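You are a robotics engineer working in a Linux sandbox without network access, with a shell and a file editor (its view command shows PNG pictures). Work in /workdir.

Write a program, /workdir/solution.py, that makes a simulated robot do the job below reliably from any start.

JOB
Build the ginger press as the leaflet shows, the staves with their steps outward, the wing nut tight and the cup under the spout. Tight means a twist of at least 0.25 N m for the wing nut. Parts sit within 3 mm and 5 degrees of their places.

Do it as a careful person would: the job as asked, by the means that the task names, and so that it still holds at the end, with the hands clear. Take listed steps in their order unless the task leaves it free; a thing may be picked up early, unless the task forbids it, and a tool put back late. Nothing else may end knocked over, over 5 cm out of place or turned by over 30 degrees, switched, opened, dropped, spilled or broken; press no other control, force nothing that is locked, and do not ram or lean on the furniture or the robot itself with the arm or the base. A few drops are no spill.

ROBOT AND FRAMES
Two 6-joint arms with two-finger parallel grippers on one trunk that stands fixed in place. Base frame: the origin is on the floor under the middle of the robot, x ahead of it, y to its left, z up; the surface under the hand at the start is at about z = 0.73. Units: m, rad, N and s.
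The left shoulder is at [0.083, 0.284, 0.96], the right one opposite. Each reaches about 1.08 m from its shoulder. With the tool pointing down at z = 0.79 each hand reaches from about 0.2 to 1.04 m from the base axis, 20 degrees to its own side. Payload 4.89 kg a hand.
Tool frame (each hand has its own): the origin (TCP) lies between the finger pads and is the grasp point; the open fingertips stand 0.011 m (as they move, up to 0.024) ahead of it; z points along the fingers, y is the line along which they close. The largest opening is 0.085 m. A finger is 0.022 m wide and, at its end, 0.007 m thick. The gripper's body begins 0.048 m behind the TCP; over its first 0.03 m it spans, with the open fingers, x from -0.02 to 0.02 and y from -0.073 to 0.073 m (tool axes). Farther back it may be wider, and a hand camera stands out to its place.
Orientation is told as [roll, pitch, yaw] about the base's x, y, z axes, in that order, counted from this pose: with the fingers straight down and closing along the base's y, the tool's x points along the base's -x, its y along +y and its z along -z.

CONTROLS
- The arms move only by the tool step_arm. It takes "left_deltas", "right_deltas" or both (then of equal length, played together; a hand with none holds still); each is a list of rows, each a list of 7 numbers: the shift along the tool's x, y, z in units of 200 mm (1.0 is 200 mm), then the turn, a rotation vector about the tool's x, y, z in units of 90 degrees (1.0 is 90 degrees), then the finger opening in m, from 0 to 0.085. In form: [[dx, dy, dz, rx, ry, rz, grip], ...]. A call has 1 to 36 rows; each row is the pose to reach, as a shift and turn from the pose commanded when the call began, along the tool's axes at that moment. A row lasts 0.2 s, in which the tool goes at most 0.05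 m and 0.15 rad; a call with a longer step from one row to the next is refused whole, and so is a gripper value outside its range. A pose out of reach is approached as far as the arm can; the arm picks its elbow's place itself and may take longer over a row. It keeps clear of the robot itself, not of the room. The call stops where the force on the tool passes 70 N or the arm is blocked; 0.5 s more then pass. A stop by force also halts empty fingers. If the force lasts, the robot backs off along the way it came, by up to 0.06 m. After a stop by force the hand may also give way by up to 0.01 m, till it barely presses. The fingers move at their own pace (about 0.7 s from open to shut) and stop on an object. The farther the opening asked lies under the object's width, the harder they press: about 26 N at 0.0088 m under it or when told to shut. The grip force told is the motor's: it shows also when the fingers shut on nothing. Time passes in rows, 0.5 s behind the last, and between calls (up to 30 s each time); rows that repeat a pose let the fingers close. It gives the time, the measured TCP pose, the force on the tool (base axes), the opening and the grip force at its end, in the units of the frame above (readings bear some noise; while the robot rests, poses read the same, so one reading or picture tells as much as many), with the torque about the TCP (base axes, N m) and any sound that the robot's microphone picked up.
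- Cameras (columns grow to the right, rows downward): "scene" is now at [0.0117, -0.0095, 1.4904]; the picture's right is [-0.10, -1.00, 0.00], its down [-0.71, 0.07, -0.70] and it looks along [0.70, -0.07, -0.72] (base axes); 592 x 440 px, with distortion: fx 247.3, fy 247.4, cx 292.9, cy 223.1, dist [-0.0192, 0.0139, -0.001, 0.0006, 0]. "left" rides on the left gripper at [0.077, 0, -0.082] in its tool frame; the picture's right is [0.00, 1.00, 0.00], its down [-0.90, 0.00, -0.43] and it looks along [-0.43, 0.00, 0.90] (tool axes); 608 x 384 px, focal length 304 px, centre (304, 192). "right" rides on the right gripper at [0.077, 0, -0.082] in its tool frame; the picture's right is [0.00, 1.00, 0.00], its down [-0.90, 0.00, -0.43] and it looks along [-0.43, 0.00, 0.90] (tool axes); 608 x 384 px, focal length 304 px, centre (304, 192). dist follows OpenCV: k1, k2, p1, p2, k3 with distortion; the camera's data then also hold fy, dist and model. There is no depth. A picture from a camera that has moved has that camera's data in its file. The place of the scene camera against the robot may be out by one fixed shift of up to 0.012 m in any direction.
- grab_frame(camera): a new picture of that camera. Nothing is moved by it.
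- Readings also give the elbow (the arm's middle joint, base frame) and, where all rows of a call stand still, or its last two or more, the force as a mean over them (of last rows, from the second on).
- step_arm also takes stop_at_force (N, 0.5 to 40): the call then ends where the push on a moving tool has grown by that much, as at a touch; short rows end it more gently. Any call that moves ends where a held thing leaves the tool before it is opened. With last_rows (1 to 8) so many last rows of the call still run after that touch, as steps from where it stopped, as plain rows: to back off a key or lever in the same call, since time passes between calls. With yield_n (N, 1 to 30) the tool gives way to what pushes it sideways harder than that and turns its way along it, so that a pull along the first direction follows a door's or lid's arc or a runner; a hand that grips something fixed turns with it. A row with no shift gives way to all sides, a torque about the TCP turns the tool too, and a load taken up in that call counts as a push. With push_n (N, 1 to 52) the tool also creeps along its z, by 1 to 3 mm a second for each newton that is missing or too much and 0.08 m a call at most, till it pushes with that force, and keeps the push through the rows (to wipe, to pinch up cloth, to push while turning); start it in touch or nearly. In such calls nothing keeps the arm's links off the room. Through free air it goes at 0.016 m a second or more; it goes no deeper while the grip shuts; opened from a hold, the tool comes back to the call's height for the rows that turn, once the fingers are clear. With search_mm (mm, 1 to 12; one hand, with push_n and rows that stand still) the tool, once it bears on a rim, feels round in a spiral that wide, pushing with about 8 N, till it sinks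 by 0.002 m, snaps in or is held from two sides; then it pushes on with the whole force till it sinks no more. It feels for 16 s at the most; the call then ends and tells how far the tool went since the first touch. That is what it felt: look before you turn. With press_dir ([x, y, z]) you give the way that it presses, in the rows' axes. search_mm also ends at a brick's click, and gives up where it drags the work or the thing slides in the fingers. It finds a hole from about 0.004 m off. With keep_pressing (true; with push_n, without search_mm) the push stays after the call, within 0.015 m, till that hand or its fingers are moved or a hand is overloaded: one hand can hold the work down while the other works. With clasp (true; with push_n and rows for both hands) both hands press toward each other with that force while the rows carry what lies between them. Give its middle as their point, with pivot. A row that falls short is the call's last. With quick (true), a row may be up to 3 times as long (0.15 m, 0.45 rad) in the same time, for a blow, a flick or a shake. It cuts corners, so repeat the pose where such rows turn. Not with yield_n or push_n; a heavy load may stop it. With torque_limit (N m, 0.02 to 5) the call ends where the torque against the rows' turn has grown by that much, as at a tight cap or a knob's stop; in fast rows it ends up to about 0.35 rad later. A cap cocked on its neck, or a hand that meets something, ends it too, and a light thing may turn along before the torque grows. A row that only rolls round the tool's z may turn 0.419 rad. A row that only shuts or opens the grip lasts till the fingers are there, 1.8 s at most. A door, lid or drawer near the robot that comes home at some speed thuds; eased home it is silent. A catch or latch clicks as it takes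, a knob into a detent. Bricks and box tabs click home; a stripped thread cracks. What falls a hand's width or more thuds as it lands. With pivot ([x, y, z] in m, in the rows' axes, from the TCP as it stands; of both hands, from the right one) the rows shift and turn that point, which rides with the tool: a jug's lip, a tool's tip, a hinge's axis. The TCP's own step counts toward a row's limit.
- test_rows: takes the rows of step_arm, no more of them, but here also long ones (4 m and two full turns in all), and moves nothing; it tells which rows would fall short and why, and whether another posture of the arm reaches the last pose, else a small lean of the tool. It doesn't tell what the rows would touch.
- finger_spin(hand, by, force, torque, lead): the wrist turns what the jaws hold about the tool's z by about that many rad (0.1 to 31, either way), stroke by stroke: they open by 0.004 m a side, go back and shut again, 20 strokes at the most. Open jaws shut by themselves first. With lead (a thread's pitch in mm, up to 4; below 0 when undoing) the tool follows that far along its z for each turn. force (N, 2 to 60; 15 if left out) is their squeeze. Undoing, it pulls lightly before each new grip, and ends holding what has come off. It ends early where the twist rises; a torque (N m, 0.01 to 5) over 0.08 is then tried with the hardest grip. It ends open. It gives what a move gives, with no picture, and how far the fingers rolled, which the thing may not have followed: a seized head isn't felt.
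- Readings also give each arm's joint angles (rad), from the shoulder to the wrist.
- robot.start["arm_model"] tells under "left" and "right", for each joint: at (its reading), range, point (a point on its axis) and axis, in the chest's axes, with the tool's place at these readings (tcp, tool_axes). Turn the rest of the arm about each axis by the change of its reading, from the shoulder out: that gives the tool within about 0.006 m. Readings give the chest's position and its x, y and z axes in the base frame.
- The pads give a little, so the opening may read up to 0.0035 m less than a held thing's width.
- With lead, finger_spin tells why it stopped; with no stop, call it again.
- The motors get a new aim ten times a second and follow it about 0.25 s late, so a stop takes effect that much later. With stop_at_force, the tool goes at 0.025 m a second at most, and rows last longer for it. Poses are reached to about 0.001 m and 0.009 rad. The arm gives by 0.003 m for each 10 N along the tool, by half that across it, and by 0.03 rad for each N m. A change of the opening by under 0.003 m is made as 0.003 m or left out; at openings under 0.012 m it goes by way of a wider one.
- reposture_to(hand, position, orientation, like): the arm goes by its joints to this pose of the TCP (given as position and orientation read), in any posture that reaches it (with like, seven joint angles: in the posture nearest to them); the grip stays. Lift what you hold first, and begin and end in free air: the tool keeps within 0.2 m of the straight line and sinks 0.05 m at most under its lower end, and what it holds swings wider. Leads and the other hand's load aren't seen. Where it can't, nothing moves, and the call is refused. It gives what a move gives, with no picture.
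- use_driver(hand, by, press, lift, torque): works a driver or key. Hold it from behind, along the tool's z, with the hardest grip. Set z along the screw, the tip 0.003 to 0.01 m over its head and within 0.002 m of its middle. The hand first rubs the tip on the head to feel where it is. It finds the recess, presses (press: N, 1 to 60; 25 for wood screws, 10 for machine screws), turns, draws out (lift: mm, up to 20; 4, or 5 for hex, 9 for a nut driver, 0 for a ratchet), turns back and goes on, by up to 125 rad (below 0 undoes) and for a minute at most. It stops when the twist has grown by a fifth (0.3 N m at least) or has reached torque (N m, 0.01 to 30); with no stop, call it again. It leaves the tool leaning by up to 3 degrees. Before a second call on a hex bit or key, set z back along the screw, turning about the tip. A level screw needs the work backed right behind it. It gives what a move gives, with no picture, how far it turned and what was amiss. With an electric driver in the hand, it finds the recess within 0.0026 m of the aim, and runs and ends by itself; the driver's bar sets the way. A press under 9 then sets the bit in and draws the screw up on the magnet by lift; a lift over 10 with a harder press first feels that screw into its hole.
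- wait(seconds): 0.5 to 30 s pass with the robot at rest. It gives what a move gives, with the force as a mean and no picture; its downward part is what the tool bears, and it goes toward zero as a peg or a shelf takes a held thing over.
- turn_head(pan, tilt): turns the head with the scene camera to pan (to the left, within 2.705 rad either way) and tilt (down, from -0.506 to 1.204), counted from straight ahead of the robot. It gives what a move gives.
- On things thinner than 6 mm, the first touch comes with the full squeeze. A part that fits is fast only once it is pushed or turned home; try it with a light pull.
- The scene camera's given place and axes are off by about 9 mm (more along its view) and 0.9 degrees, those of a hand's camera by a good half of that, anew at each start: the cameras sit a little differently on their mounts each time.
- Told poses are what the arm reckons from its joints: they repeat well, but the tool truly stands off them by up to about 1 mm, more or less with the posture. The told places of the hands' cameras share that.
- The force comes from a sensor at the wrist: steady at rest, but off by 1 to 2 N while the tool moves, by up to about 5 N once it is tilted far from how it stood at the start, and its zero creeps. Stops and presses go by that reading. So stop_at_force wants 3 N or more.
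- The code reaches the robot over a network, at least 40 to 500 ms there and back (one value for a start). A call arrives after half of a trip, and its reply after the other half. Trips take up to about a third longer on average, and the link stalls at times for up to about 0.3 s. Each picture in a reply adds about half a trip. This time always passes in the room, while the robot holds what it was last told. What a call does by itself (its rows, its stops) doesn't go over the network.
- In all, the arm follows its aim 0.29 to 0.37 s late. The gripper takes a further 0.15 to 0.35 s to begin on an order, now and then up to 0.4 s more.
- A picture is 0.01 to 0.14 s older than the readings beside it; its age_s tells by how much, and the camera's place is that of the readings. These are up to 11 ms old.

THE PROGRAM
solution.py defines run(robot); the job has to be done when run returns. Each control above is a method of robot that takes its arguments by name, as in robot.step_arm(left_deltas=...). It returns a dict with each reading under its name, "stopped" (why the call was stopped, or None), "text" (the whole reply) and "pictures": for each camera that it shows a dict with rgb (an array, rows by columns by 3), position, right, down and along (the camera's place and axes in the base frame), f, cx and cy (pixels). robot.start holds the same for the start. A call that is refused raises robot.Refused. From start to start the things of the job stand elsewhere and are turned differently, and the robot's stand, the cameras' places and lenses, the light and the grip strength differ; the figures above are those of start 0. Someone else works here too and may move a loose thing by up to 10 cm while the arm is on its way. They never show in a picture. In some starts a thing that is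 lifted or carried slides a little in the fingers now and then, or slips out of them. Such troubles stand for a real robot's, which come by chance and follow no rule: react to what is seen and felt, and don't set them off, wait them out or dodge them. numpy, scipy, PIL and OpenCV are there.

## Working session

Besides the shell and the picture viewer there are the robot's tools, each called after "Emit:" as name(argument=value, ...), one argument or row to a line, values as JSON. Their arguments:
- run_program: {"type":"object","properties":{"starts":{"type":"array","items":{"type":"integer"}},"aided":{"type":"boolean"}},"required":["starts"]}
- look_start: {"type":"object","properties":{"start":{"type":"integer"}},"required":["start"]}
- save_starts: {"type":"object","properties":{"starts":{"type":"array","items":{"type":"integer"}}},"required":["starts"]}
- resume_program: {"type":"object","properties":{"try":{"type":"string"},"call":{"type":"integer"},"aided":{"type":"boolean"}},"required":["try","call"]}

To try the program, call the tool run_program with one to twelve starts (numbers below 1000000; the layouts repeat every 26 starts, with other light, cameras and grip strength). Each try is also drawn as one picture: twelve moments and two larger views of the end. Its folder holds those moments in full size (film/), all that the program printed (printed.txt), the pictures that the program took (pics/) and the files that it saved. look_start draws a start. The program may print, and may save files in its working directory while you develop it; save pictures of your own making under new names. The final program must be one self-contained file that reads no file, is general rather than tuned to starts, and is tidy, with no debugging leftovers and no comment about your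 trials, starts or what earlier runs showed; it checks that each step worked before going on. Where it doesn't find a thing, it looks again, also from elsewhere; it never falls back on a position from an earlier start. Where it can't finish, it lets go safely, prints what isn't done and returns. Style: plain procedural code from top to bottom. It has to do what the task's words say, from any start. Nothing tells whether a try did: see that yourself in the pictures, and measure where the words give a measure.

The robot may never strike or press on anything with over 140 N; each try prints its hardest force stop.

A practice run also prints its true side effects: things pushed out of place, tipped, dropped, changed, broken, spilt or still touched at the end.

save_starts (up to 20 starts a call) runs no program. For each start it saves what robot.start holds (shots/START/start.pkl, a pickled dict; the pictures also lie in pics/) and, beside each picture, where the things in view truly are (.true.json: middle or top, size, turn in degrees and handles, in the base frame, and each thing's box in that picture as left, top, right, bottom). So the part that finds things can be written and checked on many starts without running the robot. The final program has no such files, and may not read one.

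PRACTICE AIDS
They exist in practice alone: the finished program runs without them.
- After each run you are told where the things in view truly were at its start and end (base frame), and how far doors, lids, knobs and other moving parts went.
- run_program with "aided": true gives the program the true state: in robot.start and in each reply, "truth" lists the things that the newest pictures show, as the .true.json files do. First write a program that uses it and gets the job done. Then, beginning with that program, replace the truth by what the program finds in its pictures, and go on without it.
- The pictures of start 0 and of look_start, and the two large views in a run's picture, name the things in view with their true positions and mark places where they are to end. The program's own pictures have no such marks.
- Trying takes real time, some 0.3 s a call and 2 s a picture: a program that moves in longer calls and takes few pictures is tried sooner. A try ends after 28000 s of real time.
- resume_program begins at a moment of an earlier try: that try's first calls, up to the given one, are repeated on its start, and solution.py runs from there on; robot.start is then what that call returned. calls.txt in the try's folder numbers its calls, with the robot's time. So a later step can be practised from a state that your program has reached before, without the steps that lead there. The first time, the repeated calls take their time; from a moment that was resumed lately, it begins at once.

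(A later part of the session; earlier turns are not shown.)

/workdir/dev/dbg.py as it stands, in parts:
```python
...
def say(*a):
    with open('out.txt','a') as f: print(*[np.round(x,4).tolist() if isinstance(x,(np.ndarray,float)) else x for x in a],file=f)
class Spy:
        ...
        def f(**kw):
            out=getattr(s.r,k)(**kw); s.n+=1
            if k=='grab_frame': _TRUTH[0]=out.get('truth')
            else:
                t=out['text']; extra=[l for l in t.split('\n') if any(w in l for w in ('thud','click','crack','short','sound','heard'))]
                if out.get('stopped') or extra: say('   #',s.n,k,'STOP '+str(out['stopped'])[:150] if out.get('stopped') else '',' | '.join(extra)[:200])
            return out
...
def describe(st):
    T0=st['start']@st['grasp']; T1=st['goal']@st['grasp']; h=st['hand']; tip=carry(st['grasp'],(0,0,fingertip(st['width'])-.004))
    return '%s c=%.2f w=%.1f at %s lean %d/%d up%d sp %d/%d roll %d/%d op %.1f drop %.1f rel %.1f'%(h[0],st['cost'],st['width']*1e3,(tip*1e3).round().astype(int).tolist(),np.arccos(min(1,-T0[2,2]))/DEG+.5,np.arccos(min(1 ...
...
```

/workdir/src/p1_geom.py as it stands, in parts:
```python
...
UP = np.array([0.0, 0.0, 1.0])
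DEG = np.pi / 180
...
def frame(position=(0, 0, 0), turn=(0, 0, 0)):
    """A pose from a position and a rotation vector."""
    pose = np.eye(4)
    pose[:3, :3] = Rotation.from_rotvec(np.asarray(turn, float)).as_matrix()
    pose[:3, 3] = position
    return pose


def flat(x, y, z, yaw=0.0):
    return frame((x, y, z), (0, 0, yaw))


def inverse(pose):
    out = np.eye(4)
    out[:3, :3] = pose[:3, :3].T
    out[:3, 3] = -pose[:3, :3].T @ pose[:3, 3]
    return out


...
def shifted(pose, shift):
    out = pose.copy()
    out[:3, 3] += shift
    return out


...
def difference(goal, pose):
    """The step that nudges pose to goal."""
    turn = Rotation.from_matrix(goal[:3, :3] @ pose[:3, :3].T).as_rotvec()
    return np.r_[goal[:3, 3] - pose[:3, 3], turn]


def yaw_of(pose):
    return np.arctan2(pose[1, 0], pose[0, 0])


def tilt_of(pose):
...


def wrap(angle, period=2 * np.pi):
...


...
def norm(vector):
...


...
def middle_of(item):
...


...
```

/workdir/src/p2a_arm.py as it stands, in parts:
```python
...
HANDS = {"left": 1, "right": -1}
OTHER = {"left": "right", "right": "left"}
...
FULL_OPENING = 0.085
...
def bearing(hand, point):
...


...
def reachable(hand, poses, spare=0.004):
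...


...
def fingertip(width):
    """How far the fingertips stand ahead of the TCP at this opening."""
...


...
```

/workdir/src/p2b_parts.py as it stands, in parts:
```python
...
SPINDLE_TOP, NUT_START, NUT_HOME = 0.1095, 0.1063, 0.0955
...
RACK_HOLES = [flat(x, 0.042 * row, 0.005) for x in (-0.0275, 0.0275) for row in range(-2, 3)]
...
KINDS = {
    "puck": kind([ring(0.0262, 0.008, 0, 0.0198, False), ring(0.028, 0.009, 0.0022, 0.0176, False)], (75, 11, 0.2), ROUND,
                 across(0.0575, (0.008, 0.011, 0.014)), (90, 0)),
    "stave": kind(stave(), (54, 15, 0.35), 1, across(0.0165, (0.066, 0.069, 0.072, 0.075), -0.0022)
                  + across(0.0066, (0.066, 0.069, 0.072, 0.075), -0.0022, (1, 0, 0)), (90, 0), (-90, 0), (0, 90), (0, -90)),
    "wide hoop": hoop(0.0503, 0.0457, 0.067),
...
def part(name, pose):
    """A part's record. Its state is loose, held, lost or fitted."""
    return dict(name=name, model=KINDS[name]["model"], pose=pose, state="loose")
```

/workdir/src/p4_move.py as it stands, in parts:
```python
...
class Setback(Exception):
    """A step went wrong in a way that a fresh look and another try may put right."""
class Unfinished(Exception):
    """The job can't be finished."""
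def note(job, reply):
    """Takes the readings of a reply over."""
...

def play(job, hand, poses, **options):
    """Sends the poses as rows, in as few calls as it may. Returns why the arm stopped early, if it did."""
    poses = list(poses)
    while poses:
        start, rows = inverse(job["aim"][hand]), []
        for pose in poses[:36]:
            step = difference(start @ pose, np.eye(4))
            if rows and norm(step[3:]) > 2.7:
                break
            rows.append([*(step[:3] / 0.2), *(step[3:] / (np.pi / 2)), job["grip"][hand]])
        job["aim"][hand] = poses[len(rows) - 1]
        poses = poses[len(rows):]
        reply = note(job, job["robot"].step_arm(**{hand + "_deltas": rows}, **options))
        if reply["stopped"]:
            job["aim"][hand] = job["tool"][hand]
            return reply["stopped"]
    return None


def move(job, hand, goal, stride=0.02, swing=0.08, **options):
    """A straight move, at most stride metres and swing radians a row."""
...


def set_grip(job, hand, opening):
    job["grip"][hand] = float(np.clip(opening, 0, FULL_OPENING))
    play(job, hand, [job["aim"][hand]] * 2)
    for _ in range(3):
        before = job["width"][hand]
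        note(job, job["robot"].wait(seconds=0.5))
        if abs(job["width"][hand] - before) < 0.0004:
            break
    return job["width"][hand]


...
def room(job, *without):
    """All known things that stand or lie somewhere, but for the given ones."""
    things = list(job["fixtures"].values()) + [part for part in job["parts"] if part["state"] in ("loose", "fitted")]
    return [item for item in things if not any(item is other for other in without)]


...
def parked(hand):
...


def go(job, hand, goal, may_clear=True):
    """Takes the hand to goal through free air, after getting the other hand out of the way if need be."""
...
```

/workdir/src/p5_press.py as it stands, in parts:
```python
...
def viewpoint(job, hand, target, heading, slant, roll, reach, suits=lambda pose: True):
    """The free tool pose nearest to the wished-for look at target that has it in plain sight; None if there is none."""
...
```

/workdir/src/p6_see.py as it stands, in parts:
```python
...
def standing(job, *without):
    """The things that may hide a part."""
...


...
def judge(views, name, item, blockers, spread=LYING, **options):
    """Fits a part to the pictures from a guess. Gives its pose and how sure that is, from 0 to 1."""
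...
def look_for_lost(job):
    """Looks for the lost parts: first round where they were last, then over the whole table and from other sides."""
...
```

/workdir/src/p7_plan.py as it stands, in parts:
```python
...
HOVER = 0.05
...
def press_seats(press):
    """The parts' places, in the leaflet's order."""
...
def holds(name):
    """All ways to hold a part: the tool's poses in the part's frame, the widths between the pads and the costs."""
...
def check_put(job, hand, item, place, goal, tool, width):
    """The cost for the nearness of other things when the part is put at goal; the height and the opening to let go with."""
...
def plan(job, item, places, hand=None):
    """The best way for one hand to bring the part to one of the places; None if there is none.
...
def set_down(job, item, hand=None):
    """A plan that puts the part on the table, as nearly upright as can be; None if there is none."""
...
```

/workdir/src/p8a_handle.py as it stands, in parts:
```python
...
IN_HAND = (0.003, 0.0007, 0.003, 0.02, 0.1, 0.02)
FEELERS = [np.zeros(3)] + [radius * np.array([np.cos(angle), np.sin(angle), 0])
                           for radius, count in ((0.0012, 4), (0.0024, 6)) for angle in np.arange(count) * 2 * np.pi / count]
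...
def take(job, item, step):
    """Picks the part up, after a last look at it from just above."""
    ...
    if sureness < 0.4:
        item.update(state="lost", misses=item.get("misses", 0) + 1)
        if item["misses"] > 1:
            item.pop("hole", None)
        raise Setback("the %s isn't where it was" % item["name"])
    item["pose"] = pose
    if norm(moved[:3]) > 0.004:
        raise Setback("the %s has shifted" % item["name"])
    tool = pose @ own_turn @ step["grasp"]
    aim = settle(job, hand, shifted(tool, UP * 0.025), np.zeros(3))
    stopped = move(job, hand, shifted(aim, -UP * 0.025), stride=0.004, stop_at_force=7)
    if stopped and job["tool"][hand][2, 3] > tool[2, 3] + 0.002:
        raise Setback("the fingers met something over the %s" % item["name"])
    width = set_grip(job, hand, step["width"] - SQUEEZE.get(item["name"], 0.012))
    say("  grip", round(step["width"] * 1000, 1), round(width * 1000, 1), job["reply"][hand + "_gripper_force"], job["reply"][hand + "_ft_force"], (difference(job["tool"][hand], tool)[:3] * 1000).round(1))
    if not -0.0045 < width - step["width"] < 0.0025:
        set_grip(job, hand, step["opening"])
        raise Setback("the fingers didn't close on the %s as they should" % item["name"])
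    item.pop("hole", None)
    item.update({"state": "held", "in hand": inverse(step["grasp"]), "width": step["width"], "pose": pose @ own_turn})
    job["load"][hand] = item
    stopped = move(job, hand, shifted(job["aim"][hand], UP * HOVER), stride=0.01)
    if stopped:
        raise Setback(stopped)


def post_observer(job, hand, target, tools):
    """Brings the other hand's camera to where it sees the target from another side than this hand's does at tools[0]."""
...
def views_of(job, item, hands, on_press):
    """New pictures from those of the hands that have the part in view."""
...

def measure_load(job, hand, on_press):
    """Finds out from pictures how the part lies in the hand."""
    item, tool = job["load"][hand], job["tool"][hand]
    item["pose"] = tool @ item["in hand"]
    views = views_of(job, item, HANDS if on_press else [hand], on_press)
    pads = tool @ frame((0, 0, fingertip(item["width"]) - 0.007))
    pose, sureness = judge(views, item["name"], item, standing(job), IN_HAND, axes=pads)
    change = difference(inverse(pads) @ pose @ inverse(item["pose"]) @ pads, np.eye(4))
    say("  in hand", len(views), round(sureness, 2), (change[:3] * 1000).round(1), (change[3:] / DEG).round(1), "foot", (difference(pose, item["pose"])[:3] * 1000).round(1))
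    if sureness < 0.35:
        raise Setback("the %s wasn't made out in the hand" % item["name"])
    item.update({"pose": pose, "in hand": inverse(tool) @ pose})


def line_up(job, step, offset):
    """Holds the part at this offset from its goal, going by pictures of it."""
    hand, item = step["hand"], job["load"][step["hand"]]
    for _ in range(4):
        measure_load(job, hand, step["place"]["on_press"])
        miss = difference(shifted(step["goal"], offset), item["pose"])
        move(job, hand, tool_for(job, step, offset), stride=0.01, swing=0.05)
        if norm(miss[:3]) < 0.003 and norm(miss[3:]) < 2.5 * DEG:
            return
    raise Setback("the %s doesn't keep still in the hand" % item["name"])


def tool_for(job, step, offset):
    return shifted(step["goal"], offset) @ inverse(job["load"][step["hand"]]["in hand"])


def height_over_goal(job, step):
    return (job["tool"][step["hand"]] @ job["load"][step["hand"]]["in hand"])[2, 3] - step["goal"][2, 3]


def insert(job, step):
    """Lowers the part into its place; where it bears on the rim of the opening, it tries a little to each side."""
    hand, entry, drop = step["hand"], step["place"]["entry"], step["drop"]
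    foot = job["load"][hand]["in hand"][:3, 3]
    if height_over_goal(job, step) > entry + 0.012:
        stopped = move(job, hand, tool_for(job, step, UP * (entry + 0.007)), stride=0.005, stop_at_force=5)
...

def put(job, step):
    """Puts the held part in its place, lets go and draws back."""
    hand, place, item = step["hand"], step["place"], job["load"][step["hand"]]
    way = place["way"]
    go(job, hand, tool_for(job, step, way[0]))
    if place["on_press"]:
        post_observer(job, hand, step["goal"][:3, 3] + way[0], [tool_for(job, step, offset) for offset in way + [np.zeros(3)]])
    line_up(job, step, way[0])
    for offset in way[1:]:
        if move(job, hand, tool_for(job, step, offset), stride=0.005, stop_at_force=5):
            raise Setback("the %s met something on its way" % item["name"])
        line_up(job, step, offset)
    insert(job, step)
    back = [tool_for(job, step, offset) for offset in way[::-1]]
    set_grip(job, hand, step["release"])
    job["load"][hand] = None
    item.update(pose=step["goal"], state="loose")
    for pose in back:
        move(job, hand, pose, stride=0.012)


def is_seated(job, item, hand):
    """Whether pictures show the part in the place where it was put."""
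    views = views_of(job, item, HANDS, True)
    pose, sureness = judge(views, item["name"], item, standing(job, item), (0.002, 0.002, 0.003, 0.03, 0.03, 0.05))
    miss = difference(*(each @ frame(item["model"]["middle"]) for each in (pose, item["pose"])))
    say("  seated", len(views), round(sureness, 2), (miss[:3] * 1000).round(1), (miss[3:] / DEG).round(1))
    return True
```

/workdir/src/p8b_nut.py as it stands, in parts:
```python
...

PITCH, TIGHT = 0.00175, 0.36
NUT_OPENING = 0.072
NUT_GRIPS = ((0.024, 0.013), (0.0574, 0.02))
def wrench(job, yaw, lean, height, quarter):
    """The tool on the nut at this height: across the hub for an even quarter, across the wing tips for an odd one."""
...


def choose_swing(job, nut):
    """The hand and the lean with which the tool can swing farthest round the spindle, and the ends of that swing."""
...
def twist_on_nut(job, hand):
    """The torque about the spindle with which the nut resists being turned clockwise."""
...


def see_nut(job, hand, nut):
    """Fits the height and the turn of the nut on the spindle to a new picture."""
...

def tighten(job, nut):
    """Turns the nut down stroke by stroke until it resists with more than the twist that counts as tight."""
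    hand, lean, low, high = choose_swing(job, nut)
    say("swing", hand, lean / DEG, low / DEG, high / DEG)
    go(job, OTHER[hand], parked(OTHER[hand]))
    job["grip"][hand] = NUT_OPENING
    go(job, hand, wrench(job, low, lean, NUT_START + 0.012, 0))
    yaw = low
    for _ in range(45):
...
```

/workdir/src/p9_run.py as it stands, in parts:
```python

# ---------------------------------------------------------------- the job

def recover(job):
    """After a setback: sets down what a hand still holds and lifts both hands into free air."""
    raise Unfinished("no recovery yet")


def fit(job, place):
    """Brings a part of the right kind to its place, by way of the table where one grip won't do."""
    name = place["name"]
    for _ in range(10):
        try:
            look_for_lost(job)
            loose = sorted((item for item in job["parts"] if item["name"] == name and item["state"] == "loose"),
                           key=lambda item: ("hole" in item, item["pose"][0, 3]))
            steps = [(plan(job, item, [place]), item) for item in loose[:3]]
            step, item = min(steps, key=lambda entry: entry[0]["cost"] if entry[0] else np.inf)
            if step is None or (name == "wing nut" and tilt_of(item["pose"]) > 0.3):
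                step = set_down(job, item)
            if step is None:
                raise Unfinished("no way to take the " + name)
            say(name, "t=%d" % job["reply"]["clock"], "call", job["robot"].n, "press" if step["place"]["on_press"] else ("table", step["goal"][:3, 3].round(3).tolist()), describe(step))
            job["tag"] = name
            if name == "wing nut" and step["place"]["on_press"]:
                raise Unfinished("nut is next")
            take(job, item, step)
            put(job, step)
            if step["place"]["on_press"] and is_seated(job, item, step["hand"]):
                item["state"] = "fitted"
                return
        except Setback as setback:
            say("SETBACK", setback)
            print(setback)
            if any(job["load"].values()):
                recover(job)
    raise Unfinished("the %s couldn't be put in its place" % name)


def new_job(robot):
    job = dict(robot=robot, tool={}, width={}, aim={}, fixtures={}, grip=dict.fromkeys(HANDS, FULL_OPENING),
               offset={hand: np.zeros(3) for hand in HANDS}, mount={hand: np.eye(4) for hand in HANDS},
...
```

View /workdir/view/a.png

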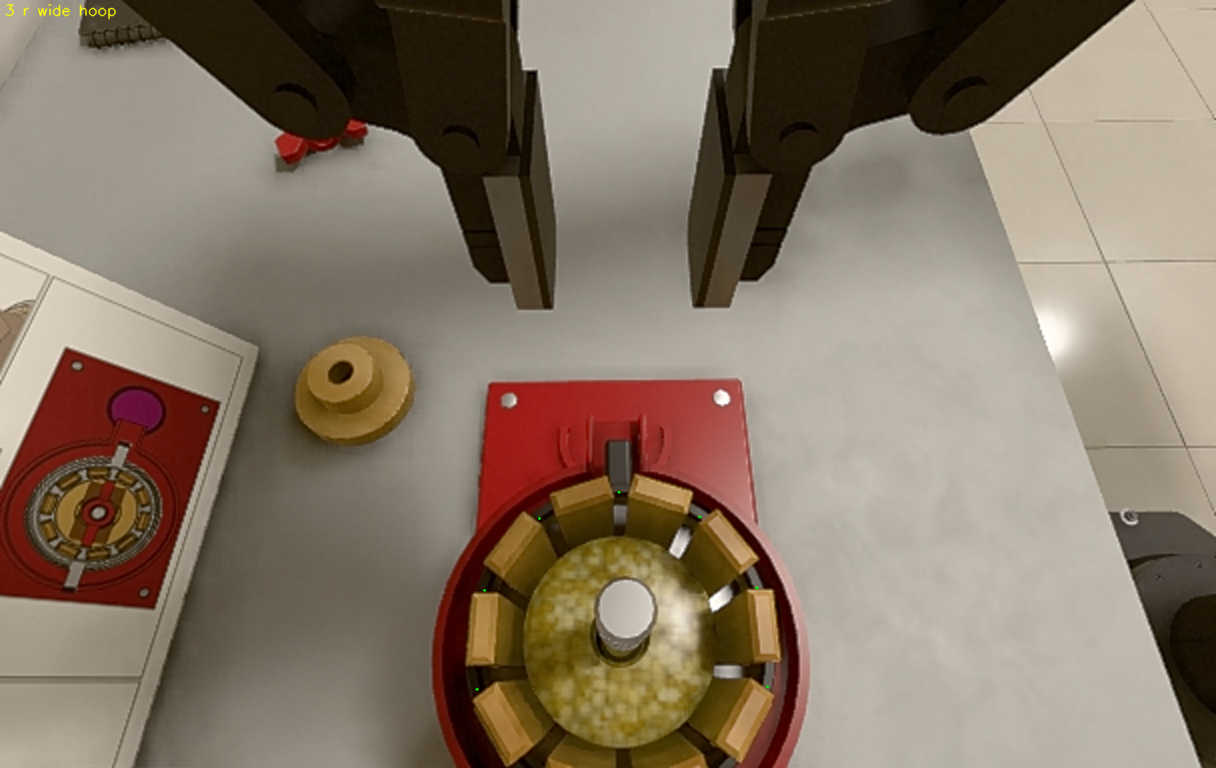

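```bash
cd /workdir && python - <<'E'
import re
def sub(path, old, new):
    s=open(path).read(); assert s.count(old)==1,(path,old,s.count(old)); open(path,'w').write(s.replace(old,new))

sub('src/p4_move.py','''def play(job, hand, poses, **options):''','''def check_loads(job):
    """Raises a setback if a part has slipped out of a hand."""
    for hand, item in job["load"].items():
        shut = job["width"][hand] < job["grip"][hand] + 0.0015
        if item is not None and ("left the tool" in (job["reply"]["stopped"] or "") or shut):
            job["load"][hand] = None
            item.update(state="lost", pose=job["tool"][hand] @ item["in hand"])
            raise Setback("the %s slipped out of the %s hand" % (item["name"], hand))


def play(job, hand, poses, **options):''')
sub('src/p4_move.py','''        if reply["stopped"]:
            job["aim"][hand] = job["tool"][hand]
            return reply["stopped"]
    return None
''','''        if reply["stopped"]:
            job["aim"][hand] = job["tool"][hand]
        check_loads(job)
        if reply["stopped"]:
            return reply["stopped"]
    return None
''')
sub('src/p4_move.py','''def set_grip(job, hand, opening):''','''def back_out(job, hand):
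    """Draws the hand back from a narrow place along the way that it came."""
    while job["way out"][hand]:
        stopped = move(job, hand, job["way out"][hand].pop(), stride=0.01)
        if stopped:
            raise Setback(stopped)


def set_grip(job, hand, opening):''')

s=open('src/p8a_handle.py').read()
s=s.replace('''    tool = pose @ own_turn @ step["grasp"]
    aim = settle''','''    tool = pose @ own_turn @ step["grasp"]
    job["way out"][hand] = [shifted(tool, UP * HOVER)]
    aim = settle''')
s=s.replace('''    stopped = move(job, hand, shifted(job["aim"][hand], UP * HOVER), stride=0.01)
    if stopped:
        raise Setback(stopped)
''','''    back_out(job, hand)
''')
a=s.index('def measure_load'); b=s.index('def tool_for')
s=s[:a]+'''def measure_load(job, hand, on_press):
    """Finds out from pictures how the part lies in the hand; where it doesn't show as held, it may have slid."""
    item, tool = job["load"][hand], job["tool"][hand]
    item["pose"] = tool @ item["in hand"]
    views = views_of(job, item, HANDS if on_press else [hand], on_press)
    pads, fits = tool @ frame((0, 0, fingertip(item["width"]) - 0.007)), []
    for slide in SLIDES:
        guess = dict(item, pose=pads @ slide @ inverse(pads) @ item["pose"])
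        fits.append(judge(views, item["name"], guess, standing(job), IN_HAND, axes=pads @ slide))
        if fits[0][1] > 0.6:
            break
    pose, sureness = max(fits, key=lambda fit: fit[1] + 0.03 * (fit is fits[0]))
    change = difference(inverse(pads) @ pose @ inverse(item["pose"]) @ pads, np.eye(4))
    say("  in hand", len(views), round(fits[0][1], 2), round(sureness, 2), (change[:3] * 1000).round(1), (change[3:] / DEG).round(1), "foot", (difference(pose, item["pose"])[:3] * 1000).round(1), "w", round(job["width"][hand] * 1000, 1))
    if sureness < 0.35:
        raise Setback("the %s wasn't made out in the hand" % item["name"])
    item.update({"pose": pose, "in hand": inverse(tool) @ pose})


def line_up(job, step, offset):
    """Holds the part at this offset from its goal, going by pictures of it."""
    hand, item = step["hand"], job["load"][step["hand"]]
    for _ in range(4):
        measure_load(job, hand, step["place"]["on_press"])
        miss = difference(shifted(step["goal"], offset), item["pose"])
        small = norm(miss[:3]) < 0.003 and norm(miss[3:]) < 2.5 * DEG
        if not small:
            tool = tool_for(job, step, np.zeros(3))
            details = check_put(job, hand, item, step["place"], step["goal"], tool, item["width"])[1]
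            if details is None or not reachable(hand, np.array([tool, tool_for(job, step, offset)])).all():
                raise Setback("the %s has slid too far in the hand" % item["name"])
            step["drop"], step["release"] = details
        move(job, hand, tool_for(job, step, offset), stride=0.01, swing=0.05)
        if small:
            return
    raise Setback("the %s doesn't keep still in the hand" % item["name"])


'''+s[b:]
s=s.replace('''FEELERS = ''','''SLIDES = [frame((x, 0, z), (0, turn * DEG, 0)) for x, z, turn in
          ((0, 0, 0), (0, 0, 0.005), (0, 0, -0.005), (0.005, 0, 0), (-0.005, 0, 0), (0, 0, 0.01), (0.01, 0, 0), (-0.01, 0, 0))
          if True for turn in (0, 12, -12)]
SEATED = (0.002, 0.002, 0.003, 0.03, 0.03, 0.05)
FEELERS = ''',1)
s=s.replace('''for x, z, turn in
          ((0, 0, 0), (0, 0, 0.005), (0, 0, -0.005), (0.005, 0, 0), (-0.005, 0, 0), (0, 0, 0.01), (0.01, 0, 0), (-0.01, 0, 0))
          if True for turn in (0, 12, -12)]''','''for turn in (0, 12, -12)
          for x, z in ((0, 0), (0, 0.005), (0, -0.005), (0.005, 0), (-0.005, 0), (0, 0.01))]''')
a=s.index('def put(job')
s=s[:a]+'''def put(job, step):
    """Puts the held part in its place, lets go and draws back."""
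    hand, place, item = step["hand"], step["place"], job["load"][step["hand"]]
    way = place["way"]
    go(job, hand, tool_for(job, step, way[0]))
    if place["on_press"]:
        post_observer(job, hand, step["goal"][:3, 3] + way[0], [tool_for(job, step, offset) for offset in way + [np.zeros(3)]])
    for offset in way:
        if offset is not way[0] and move(job, hand, tool_for(job, step, offset), stride=0.005, stop_at_force=5):
            raise Setback("the %s met something on its way" % item["name"])
        line_up(job, step, offset)
        job["way out"][hand].append(job["aim"][hand])
    insert(job, step)
    job["load"][hand] = None
    item.update(pose=step["goal"], state="placed" if place["on_press"] else "loose")
    set_grip(job, hand, step["release"])
    back_out(job, hand)


def check_seat(job, item, hand):
    """Makes sure by pictures, if need be from other sides, that the part sits in the place where it was put."""
    views, things, middle = views_of(job, item, HANDS, True), standing(job, item), middle_of(item)
    for turn in (None, 0, 45 * DEG, -45 * DEG):
        if turn is not None:
            side = viewpoint(job, hand, middle, bearing(hand, middle) + turn, 55 * DEG, 0.0, 0.22)
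            if side is None:
                continue
            go(job, hand, side)
            views = views[-1:] + views_of(job, item, [hand], True)
        fits = [judge(views, item["name"], dict(item, pose=shifted(item["pose"], UP * rise)), things, SEATED)
                for rise in (0, 0.005, 0.01)]
        pose, sureness = max(fits, key=lambda fit: fit[1] + 0.03 * (fit is fits[0]))
        miss = middle_of(dict(item, pose=pose)) - middle
        say("  seated", len(views), [round(f[1], 2) for f in fits], (miss * 1000).round(1), (difference(pose, item["pose"])[3:] / DEG).round(1))
        if sureness > 0.45 and norm(miss[:2]) < 0.004 and miss[2] < 0.003 and tilt_of(pose) < 5 * DEG:
            item["state"] = "fitted"
            return
    say("NOT SEATED")
    item["state"] = "fitted"
'''
open('src/p8a_handle.py','w').write(s)
sub('src/p4_move.py','''if part["state"] in ("loose", "fitted")]''','''if part["state"] not in ("lost", "held")]''')
sub('src/p2b_parts.py','loose, held, lost or fitted','lost, loose, held, placed or fitted')

s=open('src/p8b_nut.py').read()
a=s.index('def tighten')
s=s[:a]+'''def stroke(job, hand, grip_at, start, end, pace):
    """Turns the gripped nut from start toward end, the last of it by single degrees. Gives how far it got and the twist."""
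    idle = twist_on_nut(job, hand)
    set_grip(job, hand, job["grip"][hand])
    return


def tighten(job, nut):
    """Turns the nut down stroke by stroke until it resists with more than the twist that counts as tight."""
    hand, lean, low, high = choose_swing(job, nut)
    say("swing", hand, lean / DEG, low / DEG, high / DEG)
    go(job, OTHER[hand], parked(OTHER[hand]))
    job["grip"][hand] = NUT_OPENING
    go(job, hand, wrench(job, low, lean, NUT_START + 0.012, 0))
    yaw, twist = low, 0.0
    for _ in range(45):
        height, turn = see_nut(job, hand, nut)
        quarter = int((high - turn) // (np.pi / 2))
        start = turn + quarter * np.pi / 2

        def screwed(to):
            return wrench(job, to, lean, height - 0.001 - PITCH * (start - to) / (2 * np.pi), quarter)

        play(job, hand, [wrench(job, each, lean, height, quarter) for each in steps_between(yaw, start, 0.13)])
        job["way out"][hand] = [shifted(job["aim"][hand], UP * 0.025)]
        idle, width = twist_on_nut(job, hand), NUT_GRIPS[quarter % 2][0]
        if abs(set_grip(job, hand, width - 0.012) - width) > 0.004:
            raise Setback("the fingers didn't close on the wing nut as they should")
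        pace = 0.12 if height > NUT_HOME + 0.003 else 0.04
        stopped = play(job, hand, [screwed(each) for each in steps_between(start, low, pace)], torque_limit=0.15)
        yaw = low - 0.5 + (yaw_of(inverse(job["press"]) @ job["tool"][hand]) + np.pi - low + 0.5) % (2 * np.pi)
        job["way out"][hand] = [shifted(job["aim"][hand], UP * 0.025)]
        twist = twist_on_nut(job, hand) - idle
        say("  stroke", quarter % 2, round(start / DEG), round(yaw / DEG), "w", round(job["width"][hand] * 1000, 1), "twist", round(idle, 3), round(twist, 3), job["reply"][hand + "_mean force"], "t", job["reply"]["clock"])
        while stopped and twist < TIGHT and yaw > low:
            yaw -= (1 if twist > 0.15 else 1.5) * DEG
            play(job, hand, [screwed(yaw)])
            twist = twist_on_nut(job, hand) - idle
            say("    aim", round(yaw / DEG, 1), round(twist, 3), job["reply"][hand + "_mean force"])
        nut["pose"] = job["press"] @ flat(0, 0, height - PITCH * (start - yaw) / (2 * np.pi), turn + yaw - start)
        if twist >= TIGHT and job.get("strip"):
            job["strip"](job, hand, screwed, yaw, idle)
        set_grip(job, hand, NUT_OPENING)
        if twist >= TIGHT:
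            back_out(job, hand)
            if see_nut(job, hand, nut)[0] > NUT_HOME + 0.003:
                raise Unfinished("the wing nut jams before it is down")
            nut["tight"] = True
            return
    raise Unfinished("the wing nut doesn't get tight")
'''
a=s.index('def stroke'); b=s.index('def tighten')
s=s[:a]+'''def steps_between(first, last, size):
    return np.linspace(first, last, int(abs(last - first) / size) + 2)[1:]


'''+s[b:]
s=s.replace('PITCH, TIGHT = 0.00175, 0.36','PITCH, TIGHT = 0.00175, 0.4')
open('src/p8b_nut.py','w').write(s)

open('src/p9_run.py','w').write('''

# ---------------------------------------------------------------- the job

def clear_hands(job):
    """Draws both hands back into free air and sets down what one of them still holds."""
    for hand in HANDS:
        if job["load"][hand] is None and job["way out"][hand] and job["reply"][hand + "_gripper_force"] > 5:
            set_grip(job, hand, job["width"][hand] + 0.014)
        back_out(job, hand)
    for hand, item in job["load"].items():
        if item is not None:
            step = set_down(job, item, hand)
            if step is None:
                raise Unfinished("no place to set the %s down" % item["name"])
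            say("set down", item["name"], step["goal"][:3, 3].round(3).tolist())
            put(job, step)


def fit(job, place):
    """Brings a part of the right kind to its place; where one grip won't do, only to a better place on the table."""
    name = place["name"]
    loose = sorted((item for item in job["parts"] if item["name"] == name and item["state"] == "loose"),
                   key=lambda item: ("hole" in item, item["pose"][0, 3]))
    steps = [(plan(job, item, [place]), item) for item in loose[:3]]
    step, item = min(steps, key=lambda entry: entry[0]["cost"] if entry[0] else np.inf)
    if step is None or (name == "wing nut" and tilt_of(item["pose"]) > 0.3):
        step = set_down(job, item)
    if step is None:
        raise Unfinished("no way to take the " + name)
    say(name, "t=%d" % job["reply"]["clock"], "call", job["robot"].n, "press" if step["place"]["on_press"] else ("table", step["goal"][:3, 3].round(3).tolist()), describe(step))
    job["tag"] = name
    take(job, item, step)
    put(job, step)


def new_job(robot):
    job = dict(robot=robot, tool={}, width={}, aim={}, fixtures={}, grip=dict.fromkeys(HANDS, FULL_OPENING),
               offset={hand: np.zeros(3) for hand in HANDS}, mount={hand: np.eye(4) for hand in HANDS},
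               zoom=dict.fromkeys(HANDS, 1.0), load=dict.fromkeys(HANDS))
    job["table z"], job["way out"] = 0.73, {hand: [] for hand in HANDS}
    job["parts"] = [dict(part("stave", None), state="lost", hole=hole) for hole in range(len(RACK_HOLES))]
    job["parts"] += [dict(part(name, None), state="lost") for name in ["puck", *KINDS] if name != "stave"]
    note(job, robot.start)
    return job


def parts_in(job, state):
    return [item for item in job["parts"] if item["state"] == state]


def next_step(job):
    """Does the next thing that is to be done. Tells whether the job is finished."""
    clear_hands(job)
    if "bare spots" not in job:
        get_bearings(job)
    for item in parts_in(job, "placed"):
        check_seat(job, item, item["put by"])
    for item in parts_in(job, "fitted"):
        if item["name"] == "wing nut" and not item.get("tight"):
            job["tag"] = "screw"
            tighten(job, item)
    seats = press_seats(job["press"])[len(parts_in(job, "fitted")):]
    if seats:
        look_for_lost(job)
        fit(job, seats[0])
    return not seats


def run(robot):
    job, tries = new_job(robot), {}
    try:
        while True:
            done = len(parts_in(job, "fitted"))
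            tries[done] = tries.get(done, 0) + 1
            if tries[done] > 12:
                raise Unfinished("too many tries")
            try:
                if next_step(job):
                    break
            except (Setback, robot.Refused) as setback:
                say("SETBACK", setback)
                print("Trying again:", setback)
        for hand in HANDS:
            go(job, hand, parked(hand))
        say("DONE", job["reply"]["clock"])
    except (Setback, Unfinished) as reason:
        print("Not finished:", reason)
        say("UNFINISHED", reason)
''')
sub('src/p8a_handle.py','''    item.update(pose=step["goal"], state="placed" if place["on_press"] else "loose")''','''    item.update({"pose": step["goal"], "state": "placed" if place["on_press"] else "loose", "put by": hand})''')
E
cat > dev/e_strip.py <<'E'

def _strip(job,hand,screwed,yaw,idle):
    for k in range(40):
        yaw-=DEG; play(job,hand,[screwed(yaw)]); tw=twist_on_nut(job,hand)-idle
        y=yaw_of(inverse(job["press"]) @ job["tool"][hand])+np.pi
        say('    strip',round(yaw/DEG,1),round(wrap(y)/DEG,1),round(tw,3),job["reply"][hand + "_mean force"],round(job['width'][hand]*1e3,1))
        if tw>1.8: break
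_gb=get_bearings
def get_bearings(job):
    _gb(job); job['strip']=_strip
E
dev/build.sh dev/dbg.py dev/resume.py dev/e_strip.py
```

```text
1881 solution.py
```

Emit:
resume_program(
  try="013_start10",
  call=452,
  aided=true,
)

```text
start 10: the program ran to its end; ended at 1954 s after 685 calls; force stops 0; side effects: none; picture: runs/016_start10/film.png
truly, at the start (base frame, m): stave middle [0.68, 0.344, 0.774], turned -4.0 degrees; stave middle [0.677, 0.302, 0.774], turned -4.0 degrees; stave middle [0.674, 0.26, 0.774], turned -4.0 degrees; stave middle [0.671, 0.218, 0.774], turned -4.0 degrees; stave middle [0.668, 0.176, 0.774], turned -4.0 degrees; stave middle [0.735, 0.34, 0.774], turned -4.0 degrees; stave middle [0.732, 0.298, 0.774], turned -4.0 degrees; stave middle [0.729, 0.256, 0.774], turned -4.0 degrees; stave middle [0.726, 0.214, 0.774], turned -4.0 degrees; stave middle [0.723, 0.172, 0.774], turned -4.0 degrees; wide hoop middle [0.687, 0.054, 0.737], turned 175.0 degrees; narrow hoop middle [0.926, 0.196, 0.737], turned -62.0 degrees; puck of grated ginger middle [1.025, -0.245, 0.74], turned 105.0 degrees; puck of grated ginger middle [0.64, -0.177, 0.74], turned -6.0 degrees; pressing plate middle [0.972, -0.136, 0.744], turned -24.0 degrees; pressing block middle [0.753, -0.24, 0.738], turned 116.0 degrees
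truly, at the end (base frame, m): stave middle [0.841, -0.041, 0.835], turned -72.0 degrees; stave middle [0.799, 0.017, 0.835], turned 144.0 degrees; stave middle [0.792, -0.005, 0.835], turned 180.0 degrees; stave middle [0.8, -0.027, 0.835], turned -144.0 degrees; stave middle [0.818, 0.031, 0.835], turned 109.0 degrees; stave middle [0.818, -0.041, 0.835], turned -108.0 degrees; wide hoop middle [0.83, -0.006, 0.817], turned 0.0 degrees; narrow hoop middle [0.83, -0.005, 0.862], turned 180.0 degrees; puck of grated ginger middle [0.828, -0.004, 0.82], turned 114.0 degrees; puck of grated ginger middle [0.83, -0.004, 0.84], turned -3.0 degrees; pressing plate middle [0.831, -0.004, 0.864], turned -41.0 degrees; pressing block middle [0.83, -0.005, 0.886], turned -90.0 degrees; thrust ring middle [0.831, -0.005, 0.9], turned -115.0 degrees; juice cup middle [0.829, -0.106, 0.76], turned 150.0 degrees; wing nut middle [0.83, -0.005, 0.921], turned 164.0 degrees; stave holder middle [0.702, 0.258, 0.74], turned -94.0 degrees
Trying again: the wing nut doesn't go into its place
Trying again: the wing nut doesn't go into its place
Trying again: the wing nut doesn't go into its place
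Trying again: the wing nut doesn't go into its place
Trying again: the wing nut doesn't go into its place
Trying again: the wing nut doesn't go into its place
```

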